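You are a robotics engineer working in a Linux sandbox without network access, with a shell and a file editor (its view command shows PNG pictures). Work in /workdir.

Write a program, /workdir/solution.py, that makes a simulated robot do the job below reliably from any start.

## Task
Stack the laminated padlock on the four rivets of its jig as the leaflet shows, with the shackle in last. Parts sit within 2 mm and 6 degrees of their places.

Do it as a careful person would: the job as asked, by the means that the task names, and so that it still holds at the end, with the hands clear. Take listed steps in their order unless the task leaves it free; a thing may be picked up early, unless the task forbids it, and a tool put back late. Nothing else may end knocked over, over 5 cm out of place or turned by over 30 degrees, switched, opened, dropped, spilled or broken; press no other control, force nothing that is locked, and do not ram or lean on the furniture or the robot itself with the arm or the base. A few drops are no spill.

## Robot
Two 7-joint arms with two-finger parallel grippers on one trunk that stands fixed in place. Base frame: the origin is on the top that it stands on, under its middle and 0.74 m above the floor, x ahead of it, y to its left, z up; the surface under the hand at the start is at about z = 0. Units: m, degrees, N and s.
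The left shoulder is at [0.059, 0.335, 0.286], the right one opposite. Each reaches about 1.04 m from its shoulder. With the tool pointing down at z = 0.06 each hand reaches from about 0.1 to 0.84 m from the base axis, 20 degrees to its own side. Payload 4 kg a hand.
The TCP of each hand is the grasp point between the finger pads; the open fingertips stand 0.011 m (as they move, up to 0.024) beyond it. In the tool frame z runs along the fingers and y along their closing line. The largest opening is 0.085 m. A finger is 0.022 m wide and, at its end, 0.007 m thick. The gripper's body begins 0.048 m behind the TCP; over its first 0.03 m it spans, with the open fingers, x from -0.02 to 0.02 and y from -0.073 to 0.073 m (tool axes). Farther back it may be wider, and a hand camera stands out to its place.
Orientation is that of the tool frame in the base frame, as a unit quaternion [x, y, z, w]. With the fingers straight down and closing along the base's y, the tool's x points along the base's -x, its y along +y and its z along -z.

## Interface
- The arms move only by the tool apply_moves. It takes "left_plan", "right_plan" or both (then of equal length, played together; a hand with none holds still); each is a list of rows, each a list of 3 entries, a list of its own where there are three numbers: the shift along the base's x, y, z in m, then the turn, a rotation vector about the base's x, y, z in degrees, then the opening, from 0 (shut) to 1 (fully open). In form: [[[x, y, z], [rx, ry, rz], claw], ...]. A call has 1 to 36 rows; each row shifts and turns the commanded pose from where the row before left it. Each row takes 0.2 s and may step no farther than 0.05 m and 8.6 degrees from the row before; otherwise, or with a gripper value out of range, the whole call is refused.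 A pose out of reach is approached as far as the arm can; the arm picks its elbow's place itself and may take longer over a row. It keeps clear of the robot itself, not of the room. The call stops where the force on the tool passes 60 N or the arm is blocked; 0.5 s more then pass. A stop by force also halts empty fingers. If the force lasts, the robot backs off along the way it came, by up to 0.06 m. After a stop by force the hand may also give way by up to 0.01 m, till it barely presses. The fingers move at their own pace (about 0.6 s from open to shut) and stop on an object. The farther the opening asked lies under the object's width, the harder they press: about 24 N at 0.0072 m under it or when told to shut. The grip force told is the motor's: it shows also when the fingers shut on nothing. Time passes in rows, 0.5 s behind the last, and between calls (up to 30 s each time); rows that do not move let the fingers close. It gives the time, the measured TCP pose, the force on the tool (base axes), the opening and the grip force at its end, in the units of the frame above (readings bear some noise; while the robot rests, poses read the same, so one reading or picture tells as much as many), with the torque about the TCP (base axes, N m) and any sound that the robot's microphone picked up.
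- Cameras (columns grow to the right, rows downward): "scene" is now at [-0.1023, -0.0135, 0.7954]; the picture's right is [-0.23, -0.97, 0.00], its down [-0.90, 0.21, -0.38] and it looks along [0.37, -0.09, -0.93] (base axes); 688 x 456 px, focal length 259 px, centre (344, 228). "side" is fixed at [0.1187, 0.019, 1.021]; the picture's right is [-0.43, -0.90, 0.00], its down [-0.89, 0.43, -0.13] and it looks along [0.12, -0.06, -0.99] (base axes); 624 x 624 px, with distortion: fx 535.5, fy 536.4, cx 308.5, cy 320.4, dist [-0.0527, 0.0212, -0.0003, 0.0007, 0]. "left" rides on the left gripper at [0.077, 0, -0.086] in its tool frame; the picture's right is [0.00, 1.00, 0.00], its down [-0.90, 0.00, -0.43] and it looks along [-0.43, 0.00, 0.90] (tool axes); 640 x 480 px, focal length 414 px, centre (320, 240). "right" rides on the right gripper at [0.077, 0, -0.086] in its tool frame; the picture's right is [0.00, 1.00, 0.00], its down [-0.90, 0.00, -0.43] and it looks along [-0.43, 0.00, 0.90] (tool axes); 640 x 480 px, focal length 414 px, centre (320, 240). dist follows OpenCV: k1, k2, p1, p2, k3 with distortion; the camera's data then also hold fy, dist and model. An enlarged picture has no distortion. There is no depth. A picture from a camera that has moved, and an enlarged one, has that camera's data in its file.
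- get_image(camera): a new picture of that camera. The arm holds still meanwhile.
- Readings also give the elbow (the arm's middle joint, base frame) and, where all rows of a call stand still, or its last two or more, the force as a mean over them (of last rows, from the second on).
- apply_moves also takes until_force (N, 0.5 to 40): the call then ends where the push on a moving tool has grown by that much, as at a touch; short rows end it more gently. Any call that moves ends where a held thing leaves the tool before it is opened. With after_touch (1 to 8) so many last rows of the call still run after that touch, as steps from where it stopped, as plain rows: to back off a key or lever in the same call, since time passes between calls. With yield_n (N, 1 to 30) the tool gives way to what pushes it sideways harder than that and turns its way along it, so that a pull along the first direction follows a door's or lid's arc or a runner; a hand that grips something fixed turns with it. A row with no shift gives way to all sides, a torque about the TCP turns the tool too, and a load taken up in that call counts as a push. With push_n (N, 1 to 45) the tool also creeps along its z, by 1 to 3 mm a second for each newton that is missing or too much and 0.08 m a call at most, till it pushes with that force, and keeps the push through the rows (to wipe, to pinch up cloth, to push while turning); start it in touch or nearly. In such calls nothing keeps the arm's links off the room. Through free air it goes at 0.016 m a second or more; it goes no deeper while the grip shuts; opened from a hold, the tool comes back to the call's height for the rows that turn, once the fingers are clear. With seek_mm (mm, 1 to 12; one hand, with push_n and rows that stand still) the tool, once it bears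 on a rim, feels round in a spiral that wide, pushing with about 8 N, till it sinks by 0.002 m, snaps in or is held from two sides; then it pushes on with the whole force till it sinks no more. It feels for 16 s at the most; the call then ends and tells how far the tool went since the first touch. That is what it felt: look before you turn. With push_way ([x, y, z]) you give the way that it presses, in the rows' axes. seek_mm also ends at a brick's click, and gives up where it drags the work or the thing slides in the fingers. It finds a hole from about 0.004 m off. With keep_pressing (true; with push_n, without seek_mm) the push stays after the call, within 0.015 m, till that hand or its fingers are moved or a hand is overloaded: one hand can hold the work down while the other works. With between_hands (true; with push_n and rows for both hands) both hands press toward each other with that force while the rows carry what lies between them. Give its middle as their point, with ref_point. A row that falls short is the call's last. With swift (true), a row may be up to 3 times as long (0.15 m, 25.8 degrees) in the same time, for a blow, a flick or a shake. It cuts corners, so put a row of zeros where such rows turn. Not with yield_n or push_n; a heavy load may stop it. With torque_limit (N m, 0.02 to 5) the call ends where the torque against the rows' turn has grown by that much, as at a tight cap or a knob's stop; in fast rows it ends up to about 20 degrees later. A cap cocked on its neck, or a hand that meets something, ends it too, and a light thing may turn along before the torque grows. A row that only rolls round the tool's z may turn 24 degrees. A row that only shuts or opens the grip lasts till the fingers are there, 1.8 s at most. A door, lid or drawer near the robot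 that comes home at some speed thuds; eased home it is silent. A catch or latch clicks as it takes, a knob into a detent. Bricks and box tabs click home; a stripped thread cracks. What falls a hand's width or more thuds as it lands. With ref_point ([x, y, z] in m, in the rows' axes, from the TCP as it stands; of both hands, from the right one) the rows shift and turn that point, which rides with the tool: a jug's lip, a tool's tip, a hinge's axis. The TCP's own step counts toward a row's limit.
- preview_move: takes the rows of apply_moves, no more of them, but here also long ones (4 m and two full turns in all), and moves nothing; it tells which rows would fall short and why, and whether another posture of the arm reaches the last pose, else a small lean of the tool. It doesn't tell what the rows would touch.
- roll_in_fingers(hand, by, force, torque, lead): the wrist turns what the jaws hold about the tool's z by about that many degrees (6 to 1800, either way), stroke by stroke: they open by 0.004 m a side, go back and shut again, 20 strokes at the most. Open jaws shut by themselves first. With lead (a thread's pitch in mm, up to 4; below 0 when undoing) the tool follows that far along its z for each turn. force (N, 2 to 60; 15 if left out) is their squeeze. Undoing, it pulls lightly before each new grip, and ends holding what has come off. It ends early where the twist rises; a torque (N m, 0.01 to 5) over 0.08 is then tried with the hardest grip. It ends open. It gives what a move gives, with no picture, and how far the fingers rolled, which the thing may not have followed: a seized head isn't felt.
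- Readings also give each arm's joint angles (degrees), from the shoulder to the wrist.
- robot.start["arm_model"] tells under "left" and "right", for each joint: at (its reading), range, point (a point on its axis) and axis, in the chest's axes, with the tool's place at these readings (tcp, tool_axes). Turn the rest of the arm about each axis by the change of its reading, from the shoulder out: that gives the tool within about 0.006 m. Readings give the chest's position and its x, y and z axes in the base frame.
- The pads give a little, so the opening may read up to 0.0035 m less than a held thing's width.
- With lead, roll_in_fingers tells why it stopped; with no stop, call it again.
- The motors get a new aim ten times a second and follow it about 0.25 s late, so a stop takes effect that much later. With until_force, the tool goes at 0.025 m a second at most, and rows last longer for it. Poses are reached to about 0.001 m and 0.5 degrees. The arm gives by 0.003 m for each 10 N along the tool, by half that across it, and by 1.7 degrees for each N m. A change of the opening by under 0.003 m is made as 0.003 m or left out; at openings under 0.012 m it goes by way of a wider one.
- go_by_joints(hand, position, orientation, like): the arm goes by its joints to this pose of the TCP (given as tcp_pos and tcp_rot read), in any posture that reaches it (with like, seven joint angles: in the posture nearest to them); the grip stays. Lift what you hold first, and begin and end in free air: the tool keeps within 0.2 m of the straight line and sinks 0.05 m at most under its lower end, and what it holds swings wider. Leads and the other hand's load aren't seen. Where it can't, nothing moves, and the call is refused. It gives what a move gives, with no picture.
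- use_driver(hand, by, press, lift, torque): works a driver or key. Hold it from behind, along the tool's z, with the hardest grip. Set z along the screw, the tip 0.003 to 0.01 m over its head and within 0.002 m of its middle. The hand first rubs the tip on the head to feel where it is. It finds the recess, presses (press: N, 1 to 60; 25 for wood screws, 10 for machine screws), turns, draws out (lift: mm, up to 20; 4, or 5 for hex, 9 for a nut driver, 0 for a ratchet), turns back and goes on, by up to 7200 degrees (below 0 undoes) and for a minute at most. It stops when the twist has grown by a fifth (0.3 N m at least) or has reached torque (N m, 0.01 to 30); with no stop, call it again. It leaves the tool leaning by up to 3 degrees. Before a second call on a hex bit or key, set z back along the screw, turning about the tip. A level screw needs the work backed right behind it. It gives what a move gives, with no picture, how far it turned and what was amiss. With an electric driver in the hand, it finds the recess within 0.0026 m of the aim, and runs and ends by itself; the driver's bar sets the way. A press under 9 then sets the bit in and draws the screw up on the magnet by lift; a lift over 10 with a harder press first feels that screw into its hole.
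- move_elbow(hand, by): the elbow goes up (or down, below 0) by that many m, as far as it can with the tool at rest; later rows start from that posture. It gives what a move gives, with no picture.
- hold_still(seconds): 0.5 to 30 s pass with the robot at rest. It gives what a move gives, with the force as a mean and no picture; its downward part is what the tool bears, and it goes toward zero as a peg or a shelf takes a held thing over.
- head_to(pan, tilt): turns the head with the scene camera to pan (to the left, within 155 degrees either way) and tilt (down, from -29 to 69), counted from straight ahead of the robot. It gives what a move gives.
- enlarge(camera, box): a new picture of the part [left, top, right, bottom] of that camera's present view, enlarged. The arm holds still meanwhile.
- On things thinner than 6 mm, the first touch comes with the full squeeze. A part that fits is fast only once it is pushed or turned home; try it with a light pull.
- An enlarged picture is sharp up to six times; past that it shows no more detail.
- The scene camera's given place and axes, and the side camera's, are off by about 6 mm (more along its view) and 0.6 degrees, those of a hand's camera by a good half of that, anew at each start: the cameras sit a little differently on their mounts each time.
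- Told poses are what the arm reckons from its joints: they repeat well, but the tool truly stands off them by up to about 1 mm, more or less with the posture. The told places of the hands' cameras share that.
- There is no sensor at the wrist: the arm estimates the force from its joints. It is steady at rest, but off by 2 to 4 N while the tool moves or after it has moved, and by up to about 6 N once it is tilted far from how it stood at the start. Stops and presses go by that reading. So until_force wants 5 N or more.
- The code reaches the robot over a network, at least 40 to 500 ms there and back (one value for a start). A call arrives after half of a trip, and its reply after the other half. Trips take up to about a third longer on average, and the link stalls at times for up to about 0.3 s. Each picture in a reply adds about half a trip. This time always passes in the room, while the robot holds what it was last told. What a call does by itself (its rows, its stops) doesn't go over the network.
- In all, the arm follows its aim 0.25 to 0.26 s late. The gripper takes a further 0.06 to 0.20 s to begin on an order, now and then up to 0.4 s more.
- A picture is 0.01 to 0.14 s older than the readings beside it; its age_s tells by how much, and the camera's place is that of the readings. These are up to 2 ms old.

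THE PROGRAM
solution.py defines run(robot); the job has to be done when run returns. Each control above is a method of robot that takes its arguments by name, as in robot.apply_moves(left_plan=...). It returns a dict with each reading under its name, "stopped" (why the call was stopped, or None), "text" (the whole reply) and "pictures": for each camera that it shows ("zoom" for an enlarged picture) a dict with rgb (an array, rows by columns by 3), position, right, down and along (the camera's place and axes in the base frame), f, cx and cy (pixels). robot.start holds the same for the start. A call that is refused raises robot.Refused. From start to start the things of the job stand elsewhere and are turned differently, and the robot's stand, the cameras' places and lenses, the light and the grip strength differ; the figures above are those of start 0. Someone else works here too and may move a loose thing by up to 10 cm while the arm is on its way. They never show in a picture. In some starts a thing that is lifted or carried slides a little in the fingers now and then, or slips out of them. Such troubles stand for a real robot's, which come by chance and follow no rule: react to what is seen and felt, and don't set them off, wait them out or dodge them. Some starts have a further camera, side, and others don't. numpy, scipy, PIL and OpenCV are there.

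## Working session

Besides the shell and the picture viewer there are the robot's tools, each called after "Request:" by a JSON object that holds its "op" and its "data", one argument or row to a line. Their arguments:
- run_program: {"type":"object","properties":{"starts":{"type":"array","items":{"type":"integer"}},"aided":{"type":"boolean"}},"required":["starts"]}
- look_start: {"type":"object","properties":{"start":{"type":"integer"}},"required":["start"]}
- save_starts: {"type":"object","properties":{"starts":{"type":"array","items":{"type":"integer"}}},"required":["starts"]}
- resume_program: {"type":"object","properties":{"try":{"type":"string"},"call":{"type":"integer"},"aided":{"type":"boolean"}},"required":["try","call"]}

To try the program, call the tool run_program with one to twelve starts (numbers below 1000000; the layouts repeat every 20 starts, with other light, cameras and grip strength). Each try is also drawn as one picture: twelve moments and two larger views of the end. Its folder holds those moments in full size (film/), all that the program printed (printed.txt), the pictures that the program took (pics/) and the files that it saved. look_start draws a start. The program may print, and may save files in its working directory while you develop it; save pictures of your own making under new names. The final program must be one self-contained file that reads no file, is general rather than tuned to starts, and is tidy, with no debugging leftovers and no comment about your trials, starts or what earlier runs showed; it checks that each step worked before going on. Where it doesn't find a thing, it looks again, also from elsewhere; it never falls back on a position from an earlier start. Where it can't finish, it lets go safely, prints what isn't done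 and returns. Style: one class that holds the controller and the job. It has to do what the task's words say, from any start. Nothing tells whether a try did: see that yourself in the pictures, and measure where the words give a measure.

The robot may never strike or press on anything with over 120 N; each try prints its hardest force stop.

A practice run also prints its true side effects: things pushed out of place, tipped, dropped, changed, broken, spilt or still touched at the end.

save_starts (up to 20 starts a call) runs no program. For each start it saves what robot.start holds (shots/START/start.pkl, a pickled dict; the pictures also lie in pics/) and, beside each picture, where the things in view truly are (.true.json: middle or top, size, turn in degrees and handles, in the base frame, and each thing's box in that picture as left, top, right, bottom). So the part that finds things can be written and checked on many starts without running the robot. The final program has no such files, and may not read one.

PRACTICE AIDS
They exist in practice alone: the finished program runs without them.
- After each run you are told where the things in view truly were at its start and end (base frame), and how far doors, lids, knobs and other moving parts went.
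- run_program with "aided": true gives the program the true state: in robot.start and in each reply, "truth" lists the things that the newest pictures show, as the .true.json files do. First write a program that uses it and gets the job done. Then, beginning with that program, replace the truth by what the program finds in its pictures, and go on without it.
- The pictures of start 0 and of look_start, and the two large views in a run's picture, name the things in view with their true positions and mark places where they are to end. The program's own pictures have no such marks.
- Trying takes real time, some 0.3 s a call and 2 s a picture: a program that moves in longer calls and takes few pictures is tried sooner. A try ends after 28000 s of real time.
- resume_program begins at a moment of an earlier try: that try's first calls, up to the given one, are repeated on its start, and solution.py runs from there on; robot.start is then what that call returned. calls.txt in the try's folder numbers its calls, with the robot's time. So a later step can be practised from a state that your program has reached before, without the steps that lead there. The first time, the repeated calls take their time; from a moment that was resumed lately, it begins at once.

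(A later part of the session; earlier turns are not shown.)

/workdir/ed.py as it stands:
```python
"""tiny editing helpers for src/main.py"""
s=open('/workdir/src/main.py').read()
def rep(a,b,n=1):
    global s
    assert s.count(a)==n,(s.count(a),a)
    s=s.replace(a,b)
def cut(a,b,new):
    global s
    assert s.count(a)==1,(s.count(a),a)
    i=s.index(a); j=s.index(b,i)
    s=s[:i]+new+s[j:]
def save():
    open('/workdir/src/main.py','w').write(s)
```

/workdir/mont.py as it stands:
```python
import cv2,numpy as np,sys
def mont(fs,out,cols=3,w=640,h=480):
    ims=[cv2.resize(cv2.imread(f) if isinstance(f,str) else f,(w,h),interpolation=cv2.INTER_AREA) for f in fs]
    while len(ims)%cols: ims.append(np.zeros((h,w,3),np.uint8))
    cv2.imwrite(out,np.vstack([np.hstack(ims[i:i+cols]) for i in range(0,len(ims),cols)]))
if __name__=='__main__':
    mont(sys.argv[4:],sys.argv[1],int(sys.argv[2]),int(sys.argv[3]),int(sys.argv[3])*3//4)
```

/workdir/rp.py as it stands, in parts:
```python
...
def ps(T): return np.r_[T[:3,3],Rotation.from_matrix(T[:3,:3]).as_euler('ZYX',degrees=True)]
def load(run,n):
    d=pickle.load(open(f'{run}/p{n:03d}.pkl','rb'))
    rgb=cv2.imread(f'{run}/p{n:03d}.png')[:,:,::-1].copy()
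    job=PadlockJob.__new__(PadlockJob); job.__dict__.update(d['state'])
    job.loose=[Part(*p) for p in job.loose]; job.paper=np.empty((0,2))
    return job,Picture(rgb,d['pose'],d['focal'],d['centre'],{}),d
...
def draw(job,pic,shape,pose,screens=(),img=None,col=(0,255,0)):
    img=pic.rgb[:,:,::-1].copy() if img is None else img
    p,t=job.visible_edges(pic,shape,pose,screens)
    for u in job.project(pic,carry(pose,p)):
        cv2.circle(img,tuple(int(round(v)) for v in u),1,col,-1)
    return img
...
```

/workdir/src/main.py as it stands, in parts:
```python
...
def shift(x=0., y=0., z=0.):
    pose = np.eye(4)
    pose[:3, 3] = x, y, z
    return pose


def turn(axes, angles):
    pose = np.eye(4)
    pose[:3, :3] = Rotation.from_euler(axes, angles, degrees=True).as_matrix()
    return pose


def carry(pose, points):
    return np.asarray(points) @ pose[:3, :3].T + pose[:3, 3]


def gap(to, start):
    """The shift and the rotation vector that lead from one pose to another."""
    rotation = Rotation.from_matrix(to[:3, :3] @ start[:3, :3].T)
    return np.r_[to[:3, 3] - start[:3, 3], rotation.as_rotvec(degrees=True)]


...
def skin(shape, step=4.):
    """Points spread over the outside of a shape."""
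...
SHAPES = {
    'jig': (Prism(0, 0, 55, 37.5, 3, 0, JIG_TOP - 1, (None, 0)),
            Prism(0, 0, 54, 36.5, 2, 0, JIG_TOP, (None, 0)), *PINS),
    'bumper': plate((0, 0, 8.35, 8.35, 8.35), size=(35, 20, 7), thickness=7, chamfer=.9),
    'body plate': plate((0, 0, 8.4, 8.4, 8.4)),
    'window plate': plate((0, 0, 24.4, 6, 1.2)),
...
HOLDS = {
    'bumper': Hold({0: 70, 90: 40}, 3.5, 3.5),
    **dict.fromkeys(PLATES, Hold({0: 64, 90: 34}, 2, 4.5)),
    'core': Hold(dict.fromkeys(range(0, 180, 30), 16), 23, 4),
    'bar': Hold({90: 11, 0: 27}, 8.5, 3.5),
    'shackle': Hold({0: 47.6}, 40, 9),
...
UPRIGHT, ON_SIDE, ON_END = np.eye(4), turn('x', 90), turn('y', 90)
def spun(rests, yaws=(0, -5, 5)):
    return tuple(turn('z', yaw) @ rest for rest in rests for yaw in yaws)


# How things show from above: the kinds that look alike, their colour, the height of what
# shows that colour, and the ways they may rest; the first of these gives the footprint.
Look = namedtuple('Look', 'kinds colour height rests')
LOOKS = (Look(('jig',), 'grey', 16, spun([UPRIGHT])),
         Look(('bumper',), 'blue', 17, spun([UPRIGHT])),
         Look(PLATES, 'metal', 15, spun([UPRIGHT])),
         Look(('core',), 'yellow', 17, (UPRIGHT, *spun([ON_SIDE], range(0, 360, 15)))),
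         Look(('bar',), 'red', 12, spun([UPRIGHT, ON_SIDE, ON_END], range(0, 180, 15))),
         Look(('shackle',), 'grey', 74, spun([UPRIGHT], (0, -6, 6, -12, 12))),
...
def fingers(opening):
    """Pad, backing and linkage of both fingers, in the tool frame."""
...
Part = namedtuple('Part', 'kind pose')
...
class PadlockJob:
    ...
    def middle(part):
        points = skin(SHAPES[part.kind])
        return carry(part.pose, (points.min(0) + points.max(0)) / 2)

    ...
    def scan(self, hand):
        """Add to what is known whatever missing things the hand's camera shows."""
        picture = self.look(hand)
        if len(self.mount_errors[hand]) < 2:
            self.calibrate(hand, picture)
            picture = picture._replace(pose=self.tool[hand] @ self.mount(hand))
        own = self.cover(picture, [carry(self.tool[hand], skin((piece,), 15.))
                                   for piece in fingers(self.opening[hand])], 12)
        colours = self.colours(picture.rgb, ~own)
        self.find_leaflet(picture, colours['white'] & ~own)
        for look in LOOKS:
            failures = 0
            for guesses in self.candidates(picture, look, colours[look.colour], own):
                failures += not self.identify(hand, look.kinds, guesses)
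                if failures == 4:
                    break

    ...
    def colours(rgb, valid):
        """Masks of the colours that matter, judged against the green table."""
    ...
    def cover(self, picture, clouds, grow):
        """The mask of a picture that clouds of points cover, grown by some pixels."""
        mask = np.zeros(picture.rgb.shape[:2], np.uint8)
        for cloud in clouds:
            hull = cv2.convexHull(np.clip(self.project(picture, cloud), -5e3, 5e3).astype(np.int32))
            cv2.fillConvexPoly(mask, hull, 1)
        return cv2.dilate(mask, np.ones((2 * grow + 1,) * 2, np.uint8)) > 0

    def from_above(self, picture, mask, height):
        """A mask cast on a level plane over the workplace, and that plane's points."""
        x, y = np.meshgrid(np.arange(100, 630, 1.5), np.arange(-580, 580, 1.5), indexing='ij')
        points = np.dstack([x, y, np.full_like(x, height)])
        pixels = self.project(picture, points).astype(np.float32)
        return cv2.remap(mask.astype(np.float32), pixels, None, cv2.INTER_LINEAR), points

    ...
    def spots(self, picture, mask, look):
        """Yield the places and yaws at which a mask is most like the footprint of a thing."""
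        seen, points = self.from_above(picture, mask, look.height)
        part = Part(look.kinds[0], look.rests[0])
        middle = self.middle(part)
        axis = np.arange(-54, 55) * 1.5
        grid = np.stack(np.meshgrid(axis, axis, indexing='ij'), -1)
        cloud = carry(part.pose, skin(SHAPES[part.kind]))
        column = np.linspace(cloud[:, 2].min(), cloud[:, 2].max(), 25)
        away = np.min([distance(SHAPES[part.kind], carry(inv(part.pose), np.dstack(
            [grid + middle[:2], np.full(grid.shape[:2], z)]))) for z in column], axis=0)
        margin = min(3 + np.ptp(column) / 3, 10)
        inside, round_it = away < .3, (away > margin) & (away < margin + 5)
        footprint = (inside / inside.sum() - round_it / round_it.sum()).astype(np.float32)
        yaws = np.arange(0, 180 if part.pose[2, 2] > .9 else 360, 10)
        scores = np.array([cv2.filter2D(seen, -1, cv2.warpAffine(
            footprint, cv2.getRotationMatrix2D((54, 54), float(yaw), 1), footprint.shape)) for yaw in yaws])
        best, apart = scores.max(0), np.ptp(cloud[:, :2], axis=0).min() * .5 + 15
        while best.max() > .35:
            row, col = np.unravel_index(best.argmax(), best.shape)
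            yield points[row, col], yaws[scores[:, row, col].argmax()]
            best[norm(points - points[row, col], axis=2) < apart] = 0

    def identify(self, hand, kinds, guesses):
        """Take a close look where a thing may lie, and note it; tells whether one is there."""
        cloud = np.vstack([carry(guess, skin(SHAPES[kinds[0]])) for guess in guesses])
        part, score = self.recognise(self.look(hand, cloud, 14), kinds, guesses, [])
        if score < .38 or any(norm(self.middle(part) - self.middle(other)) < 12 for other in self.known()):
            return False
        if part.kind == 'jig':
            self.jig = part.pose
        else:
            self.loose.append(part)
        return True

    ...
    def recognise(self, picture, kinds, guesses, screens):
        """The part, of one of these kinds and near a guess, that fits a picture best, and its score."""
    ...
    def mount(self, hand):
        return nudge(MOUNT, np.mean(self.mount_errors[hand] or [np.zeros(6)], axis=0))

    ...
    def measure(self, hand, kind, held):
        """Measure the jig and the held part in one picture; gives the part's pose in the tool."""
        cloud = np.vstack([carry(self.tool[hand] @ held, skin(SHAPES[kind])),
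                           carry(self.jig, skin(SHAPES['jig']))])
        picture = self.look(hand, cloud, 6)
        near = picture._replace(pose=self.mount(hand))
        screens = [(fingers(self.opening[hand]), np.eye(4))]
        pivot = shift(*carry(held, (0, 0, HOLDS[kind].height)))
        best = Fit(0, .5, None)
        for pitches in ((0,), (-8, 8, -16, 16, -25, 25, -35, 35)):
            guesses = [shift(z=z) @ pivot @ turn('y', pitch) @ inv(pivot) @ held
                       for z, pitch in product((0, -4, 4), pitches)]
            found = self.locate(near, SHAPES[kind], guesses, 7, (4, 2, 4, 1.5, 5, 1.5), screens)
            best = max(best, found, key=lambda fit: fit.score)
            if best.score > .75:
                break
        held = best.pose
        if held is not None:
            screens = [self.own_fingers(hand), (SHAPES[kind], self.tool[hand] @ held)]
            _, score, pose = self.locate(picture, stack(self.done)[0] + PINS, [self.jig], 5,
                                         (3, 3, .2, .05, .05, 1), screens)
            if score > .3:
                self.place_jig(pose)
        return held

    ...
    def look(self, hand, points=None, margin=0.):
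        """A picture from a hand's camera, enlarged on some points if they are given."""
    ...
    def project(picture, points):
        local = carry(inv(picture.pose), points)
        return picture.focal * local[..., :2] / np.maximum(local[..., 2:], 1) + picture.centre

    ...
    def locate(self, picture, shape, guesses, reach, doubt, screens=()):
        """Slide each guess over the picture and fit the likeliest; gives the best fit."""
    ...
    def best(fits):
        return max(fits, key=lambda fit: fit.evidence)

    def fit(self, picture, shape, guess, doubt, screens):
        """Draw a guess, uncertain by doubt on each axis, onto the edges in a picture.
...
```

View /tmp/o.png

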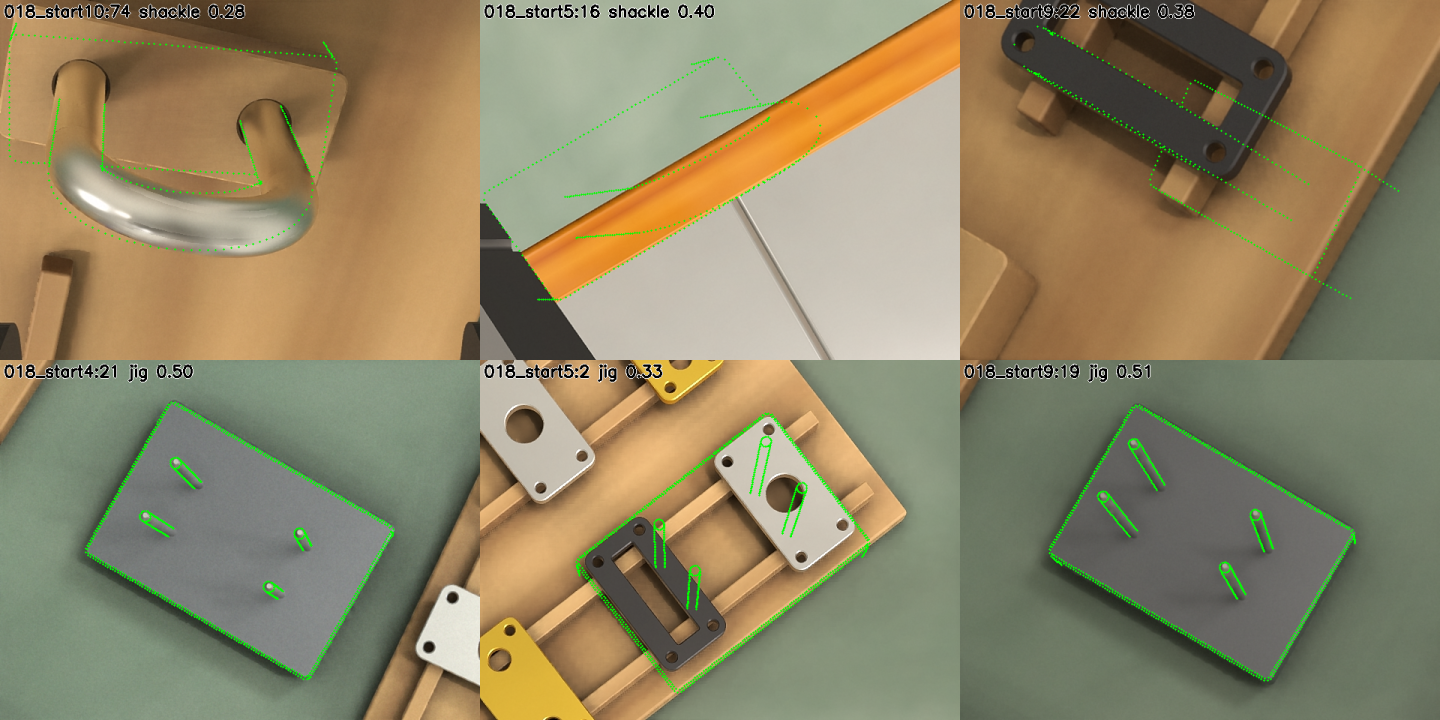

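```bash
cd /workdir && export OMP_NUM_THREADS=1; cat > spot_test.py <<'E'
import sys,glob,pickle
from rp import *
for run in sorted(glob.glob('runs/01[78]*')):
    fs=sorted(glob.glob(run+'/p???.pkl')); jig=pickle.load(open(fs[-1],'rb'))['state']['jig']
    out=[]
    for f in fs[:30]:
        job,pic,d=load(run,int(f[-7:-4]))
        if pic.focal>430: continue
        hand=d['hand']
        own=job.cover(pic,[carry(job.tool[hand],skin((p,),15.)) for p in fingers(job.opening[hand])],12)
        m=job.colours(pic.rgb,~own)['grey']&~own
        seen,points=job.from_above(pic,m,16)
        for spot,yaw in list(job.spots(pic,m,LOOKS[0]))[:3]:
            x,y=np.meshgrid(np.arange(-50,51,2.),np.arange(-33,34,2.))
            px=job.project(pic,carry(shift(*spot)@turn('z',yaw),np.dstack([x,y,0*x]))).astype(np.float32)
            fill=cv2.remap(m.astype(np.float32),px,None,cv2.INTER_LINEAR).mean()
            out.append(('T' if norm(spot[:2]-jig[:2,3])<12 else 'f')+'%.2f'%fill)
    print(run,*out)
E
python3 spot_test.py
```

```text
runs/017_start0 f1.00 f0.95 f0.55 T1.00 f0.97 f0.98 T0.86 f0.90 f0.91 T1.00 f0.96 f0.64
runs/017_start1 f1.00 f0.93 f0.57 T1.00 f0.99 f0.59 f1.00 f0.98 f0.99 T1.00 f0.96 f0.97
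runs/017_start2 f0.99 f1.00 f0.99 T1.00 f0.94 f0.56 f0.96 f0.99 f0.98 T1.00 f0.99 f0.57
runs/017_start3 f1.00 f1.00 f1.00 T1.00 f0.99 f0.60 f0.91 f0.97 f0.98 T1.00 f0.92 f0.55
runs/018_start10 f1.00 f0.99 f1.00 T1.00 f0.99 f0.57 f0.96 f1.00 f0.99
runs/018_start4 f0.87 f0.56 f0.55 T1.00 f0.94 f0.96 f0.91 f1.00 f0.99 T1.00 f0.62 f0.96
runs/018_start5 f1.00 f0.98 f0.56 T1.00 f0.97 f1.00 T1.00 f0.86 f0.89
runs/018_start7 f0.97 f0.92 f0.58 T1.00 f0.75 f0.92 T0.89 f0.92 f0.99 T1.00 f0.65 f0.92
runs/018_start8 f0.99 f0.99 f0.99 T1.00 f0.58 f0.58 f0.94 f0.98 f0.99 T1.00 f0.94 f0.99
runs/018_start9 f0.58 f0.99 f0.53 T1.00 f0.61 f0.58 f1.00 f0.98 f0.99 T1.00 f0.97 f0.94
```

```bash
cd /workdir && export OMP_NUM_THREADS=1; python3 - <<'E'
from ed import *
rep('''# shows that colour, and the ways they may rest; the first of these gives the footprint.
Look = namedtuple('Look', 'kinds colour height rests')
LOOKS = (Look(('jig',), 'grey', 16, spun([UPRIGHT])),''','''# shows that colour, the ways they may rest (the first of these gives the footprint), and
# the least shares of the footprint and of the edges that must be seen.
Look = namedtuple('Look', 'kinds colour height rests footprint edges', defaults=(.35, .48))
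LOOKS = (Look(('jig',), 'grey', 16, spun([UPRIGHT]), .65, .33),''')
rep("while best.max() > .35:","while best.max() > look.footprint:")
rep("self.identify(hand, look.kinds, guesses)","self.identify(hand, look, guesses)")
rep("def identify(self, hand, kinds, guesses):","def identify(self, hand, look, guesses):")
rep('''skin(SHAPES[kinds[0]])) for guess in guesses])
        part, score = self.recognise(self.look(hand, cloud, 14), kinds, guesses, [])
        if score < .38 or''','''skin(SHAPES[look.kinds[0]])) for guess in guesses])
        part, score = self.recognise(self.look(hand, cloud, 14), look.kinds, guesses, [])
        if score < look.edges or''')
save()
E
cat > held_test.py <<'E'
import sys,glob
from rp import *
import mont
ims=[]
for run in sorted(glob.glob(sys.argv[1])):
    for f in sorted(glob.glob(run+'/p???.pkl')):
        n=int(f[-7:-4]); job,pic,d=load(run,n)
        c=[c for c in d['calls'] if c['kind']==sys.argv[2] and norm(c['cam'][:3,3])<150]
        if not c: continue
        hand=d['hand']; held=c[0]['guesses'][0]
        job.look=lambda *a,pic=pic:pic
        cap=[]; loc=job.locate
        def L(*a,**k):
            r=loc(*a,**k); cap.append(r); return r
        job.locate=L
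        r=job.measure(hand,sys.argv[2],held)
        print(run[5:],n,'w %.0f'%job.opening[hand],['%.2f/%.0f'%(x.score,x.evidence) for x in cap],'guess',ps(held),'d',None if r is None else gap(r,held))
        if r is not None:
            img=draw(job,pic._replace(pose=job.mount(hand)),SHAPES[sys.argv[2]],r,[(fingers(job.opening[hand]),np.eye(4))])
            u=job.project(pic._replace(pose=job.mount(hand)),job.middle(Part(sys.argv[2],r))).astype(int); h=int(sys.argv[3])
            img=cv2.copyMakeBorder(img,h,h,h,h,0)[u[1]+h//4:u[1]+h//4+3*h//2,u[0]:u[0]+2*h].copy()
            img=cv2.resize(img,(360,270)); cv2.putText(img,f'{run[9:]}:{n}',(5,22),0,.6,(255,255,255),2); ims.append(img)
mont.mont(ims[:16],'/tmp/o.png',4,360,270)
E
python3 held_test.py 'runs/01[78]*' bar 110
```

```text
017_start0 61 w 11 ['0.81/29', '0.63/101'] guess [ -2.4    0.    31.39 180.    10.   180.  ] d [-1.2  -0.01  1.82  0.01 -0.28  0.01]
017_start0 62 w 11 ['0.80/28', '0.63/100'] guess [  -3.9     0.03   33.72  179.99   10.3  -179.99] d [ 0.09 -0.2  -0.    0.15  0.24 -0.18]
017_start0 63 w 11 ['0.81/29', '0.63/103'] guess [ -3.82  -0.16  33.74 179.81  10.06 179.86] d [-0.14  0.05 -0.15 -0.22 -0.47  0.16]
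017_start1 55 w 27 ['0.97/63', '0.67/194'] guess [   0.      0.     29.16   90.      0.   -180.  ] d [ 0.22  0.01  0.01 -0.08  0.38  0.07]
017_start2 57 w 27 ['0.97/63', '0.74/240'] guess [   0.      0.     29.16   90.      0.   -180.  ] d [-1.5   0.01  0.97 -0.03  0.14 -0.05]
017_start2 58 w 27 ['0.98/63', '0.76/243'] guess [  -1.49   -0.     30.12   89.95    0.01 -179.85] d [ 0.12 -0.01 -0.17 -0.05  0.04 -0.02]
018_start10 59 w 11 ['0.86/27', '0.66/141'] guess [  0.    0.   29.8 180.   -0.  180. ] d [-3.12 -0.01  3.15  0.15 -0.68 -0.24]
018_start10 60 w 11 ['0.90/29', '0.67/142'] guess [ -2.56   0.03  32.3  179.94   0.24 179.97] d [-0.59 -0.08  0.63  0.16 -0.65 -0.21]
018_start4 59 w 11 ['0.68/20', '0.71/23', '0.57/83'] guess [ -2.4   -0.    31.39 180.    10.   180.  ] d [-0.74  0.02  0.35  0.25 -2.33 -0.43]
018_start4 60 w 11 ['0.66/20', '0.75/27', '0.63/98'] guess [ -3.15   0.08  31.75 179.81  12.38 179.81] d [ 2.78 -0.25 -3.82  0.1   6.5  -0.16]
018_start4 61 w 11 ['0.71/21', '0.82/30', '0.63/111'] guess [ -0.58  -0.14  28.13 179.81   6.33 179.81] d [-2.56  0.11  3.78  0.15 -4.58 -0.16]
018_start4 62 w 11 ['0.77/26', '0.63/101'] guess [ -3.14  -0.03  31.92 179.7   10.94 179.65] d [ 0.    0.03  0.05  0.02 -0.38 -0.15]
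018_start8 52 w 11 ['0.82/31', '0.61/118'] guess [  0.    0.   29.8  -0.    0.  180. ] d [ 0.37  0.04 -2.08  0.1  -0.6  -0.03]
018_start9 58 w 11 ['0.58/13', '0.62/17', '0.58/100'] guess [  0.    0.   29.8 180.   -0.  180. ] d [-0.12 -0.15 -1.06 -0.08  4.47  0.01]
018_start9 59 w 11 ['0.53/12', '0.84/26', '0.66/146'] guess [   0.45   -0.13   28.05 -179.99   -4.93 -179.86] d [-2.03  0.17  2.4   0.12 -5.34 -0.15]
018_start9 60 w 11 ['0.59/16', '0.82/25', '0.68/161'] guess [  -0.1     0.05   30.92 -179.89   -8.28 -179.84] d [-0.83  0.05 -1.33  0.09 -8.24 -0.08]
018_start9 61 w 11 ['0.90/29', '0.56/88'] guess [  -1.79    0.04   30.65  179.87    0.91 -179.96] d [ 0.16 -0.04  0.03  0.2   0.77 -0.3 ]
```

View /tmp/o.png

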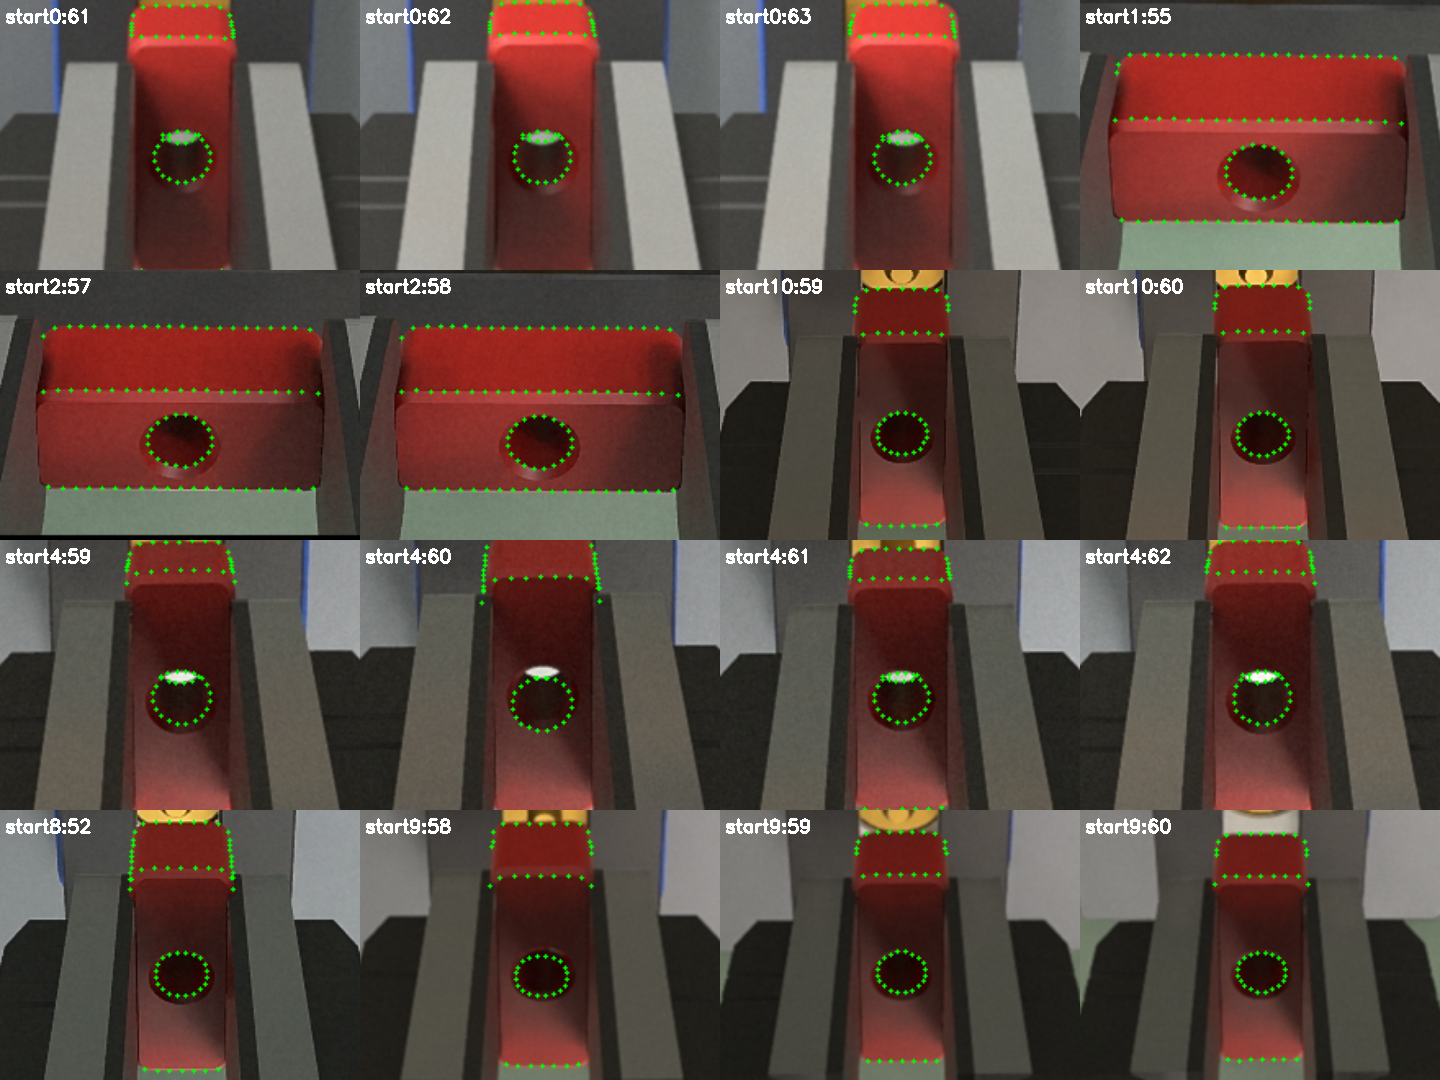

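```bash
cd /workdir && export OMP_NUM_THREADS=1; python3 - <<'E'
from ed import *
cut("        pivot = shift(*carry(held, (0, 0, HOLDS[kind].height)))","        if held is not None:\n            screens = [self.own",'''        # Mostly it is where it was gripped, or has slid along the fingers; seldom has it swung.
        best = self.best([self.fit(near, SHAPES[kind], shift(x, 0, z) @ held, (.8, 1, 3, 1, 1.5, 1), screens)
                          for x, z in ((0, 0), (-1.2, 0), (1.2, 0), (0, -2), (0, 2), (0, 4), (0, 6))])
        if best.score < .75:
            pivot = shift(*carry(held, (0, 0, HOLDS[kind].height)))
            guesses = [shift(z=z) @ pivot @ turn('y', pitch) @ inv(pivot) @ held
                       for z, pitch in product((0, -4, 4), (0, -8, 8, -16, 16, -25, 25, -35, 35))]
            swung = self.locate(near, SHAPES[kind], guesses, 7, (4, 2, 4, 1.5, 5, 1.5), screens)
            best = swung if swung.score > best.score + .15 else best
        held = best.pose if best.score > .45 else None
''')
save()
E
cat > held_test.py <<'E'
import sys,glob
from rp import *
import mont
ims=[]
for run in sorted(glob.glob(sys.argv[1])):
    last=None
    for f in sorted(glob.glob(run+'/p???.pkl')):
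        n=int(f[-7:-4]); job,pic,d=load(run,n)
        c=[c for c in d['calls'] if c['kind'] in sys.argv[2].split(',') and norm(c['cam'][:3,3])<150]
        if not c: continue
        kind=c[0]['kind']; hand=d['hand']
        if last!=n-1: held=c[0]['guesses'][0]
        last=n
        job.look=lambda *a,pic=pic:pic
        cap=[]; loc=job.best
        def L(*a,**k):
            r=loc(*a,**k); cap.append(r); return r
        job.best=L
        r=job.measure(hand,kind,held)
        old=max(c,key=lambda c:c['result'][1])['result']
        if len(sys.argv)<5 or r is None or norm(gap(r,old[0]))>1.5 or cap[0].score<.7:
            print(run[5:],n,kind,'w %.0f'%job.opening[hand],['%.2f/%.0f'%(x.score,x.evidence) for x in cap],'d',None if r is None else gap(r,held).round(1),'old %.2f'%old[1],gap(old[0],held).round(1))
        else: continue
        if r is not None:
            img=draw(job,pic._replace(pose=job.mount(hand)),SHAPES[kind],r,[(fingers(job.opening[hand]),np.eye(4))])
            u=job.project(pic._replace(pose=job.mount(hand)),job.middle(Part(kind,r))).astype(int); h=int(sys.argv[3])
            img=cv2.copyMakeBorder(img,h,h,h,h,0)[u[1]+h//4:u[1]+h//4+3*h//2,u[0]:u[0]+2*h].copy()
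            img=cv2.resize(img,(360,270)); cv2.putText(img,f'{run[9:]}:{n}',(5,22),0,.6,(255,255,255),2); ims.append(img)
if ims: mont.mont(ims[:16],'/tmp/o.png',4,360,270)
E
python3 held_test.py 'runs/01[78]*' bar 130;  python3 held_test.py 'runs/01[78]*' 'bumper,body plate,window plate,top plate,core,shackle' 250 q
```

```text
017_start0 61 bar w 11 ['0.80/28', '0.63/101'] d [-1.2  0.   1.8  0.  -0.2 -0. ] old 0.81 [-1.5  0.   2.3 -0.  -0.3 -0. ]
017_start0 62 bar w 11 ['0.86/33', '0.63/100'] d [-0.3 -0.1  0.3 -0.  -0.2 -0. ] old 0.81 [-1.4 -0.2  2.3  0.1 -0.1 -0.2]
017_start0 63 bar w 11 ['0.80/29', '0.63/102'] d [-0.2 -0.1  0.  -0.2 -0.4  0.1] old 0.82 [-1.5 -0.1  2.2  0.  -0.6 -0.1]
017_start1 55 bar w 27 ['0.97/63', '0.67/194'] d [ 0.1 -0.   0.2 -0.   0.3  0.1] old 0.98 [ 0.1  0.   0.2 -0.1  0.4  0.1]
017_start2 57 bar w 27 ['0.98/62', '0.74/240'] d [-1.3  0.   0.7  0.   0.1 -0. ] old 0.98 [-1.5 -0.   1.  -0.   0.1 -0. ]
017_start2 58 bar w 27 ['0.98/63', '0.76/243'] d [-1.3 -0.   0.7 -0.   0.2 -0. ] old 0.98 [-1.4 -0.   0.8 -0.1  0.2 -0.1]
018_start10 59 bar w 11 ['0.72/20', '0.86/27', '0.65/137'] d [-1.3  0.   1.1  0.   0.6 -0. ] old 0.83 [-2.6  0.   2.5  0.  -0.2 -0.1]
018_start10 60 bar w 11 ['0.78/23', '0.67/141'] d [-1.3  0.1  1.   0.   0.5 -0. ] old 0.89 [-2.6  0.   2.5  0.1 -0.5 -0.1]
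018_start4 59 bar w 11 ['0.70/23', '0.71/23', '0.57/82'] d [-0.3 -0.   0.1  0.2 -0.3 -0.3] old 0.69 [-0.8  0.1  0.4  0.2 -2.4 -0.2]
018_start4 60 bar w 11 ['0.64/18', '0.76/28', '0.63/97'] d [-0.5  0.   0.5  0.1 -0.1 -0.1] old 0.75 [ 1.8 -0.1 -3.3  0.2  3.7 -0.2]
018_start4 61 bar w 11 ['0.79/28', '0.63/111'] d [-0.4 -0.   0.1  0.1 -0.2 -0.2] old 0.80 [-0.7 -0.   0.5  0.3 -0.9 -0.2]
018_start4 62 bar w 11 ['0.75/26', '0.63/101'] d [-0.4 -0.   0.2  0.1 -0.4 -0.2] old 0.76 [-0.7  0.   0.6  0.3 -1.3 -0.2]
018_start8 52 bar w 11 ['0.82/31', '0.61/118'] d [ 0.3  0.1 -1.9  0.1 -0.5 -0. ] old 0.82 [ 0.5  0.1 -2.2  0.  -0.5 -0.1]
018_start9 58 bar w 11 ['0.77/27', '0.58/100'] d [-0.5 -0.  -0.5  0.   0.6 -0.1] old 0.58 [ 0.5 -0.1 -1.8 -0.1  4.9  0. ]
018_start9 59 bar w 11 ['0.83/26', '0.66/147'] d [-1.3  0.   0.3  0.  -0.  -0. ] old 0.60 [-0.1  0.1  1.1 -0.2  8.3  0.1]
018_start9 60 bar w 11 ['0.83/26', '0.68/162'] d [-1.2  0.1  0.2  0.  -0.1 -0. ] old 0.82 [-1.8  0.   0.8 -0.  -0.9 -0.1]
018_start9 61 bar w 11 ['0.89/29', '0.56/88'] d [-1.3  0.   0.5  0.1  0.2 -0.1] old 0.89 [-1.6  0.   0.8  0.1 -0.1 -0.3]
017_start0 69 window plate w 64 ['0.43/39', '0.88/261', '0.60/97'] d [-0.4  0.  -2.1 -0.2  6.8  0.1] old 0.87 [-0.5  0.  -2.1 -0.2  6.8  0.1]
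017_start0 70 window plate w 64 ['0.44/44', '0.90/271', '0.60/112'] d [-0.4  0.  -2.1 -0.3  6.8  0. ] old 0.89 [-0.4  0.  -2.1 -0.3  6.8  0. ]
017_start2 64 window plate w 64 ['0.63/143', '0.85/255', '0.65/134'] d [ 3.5 -0.1 -6.6  4.4  2.9  1.3] old 0.85 [ 3.5 -0.1 -6.6  4.5  2.9  1.4]
017_start2 65 window plate w 64 ['0.66/159', '0.89/273', '0.67/141'] d [ 3.6 -0.1 -6.7  4.4  2.9  1.4] old 0.89 [ 3.7 -0.  -6.9  5.2  3.   1.9]
```

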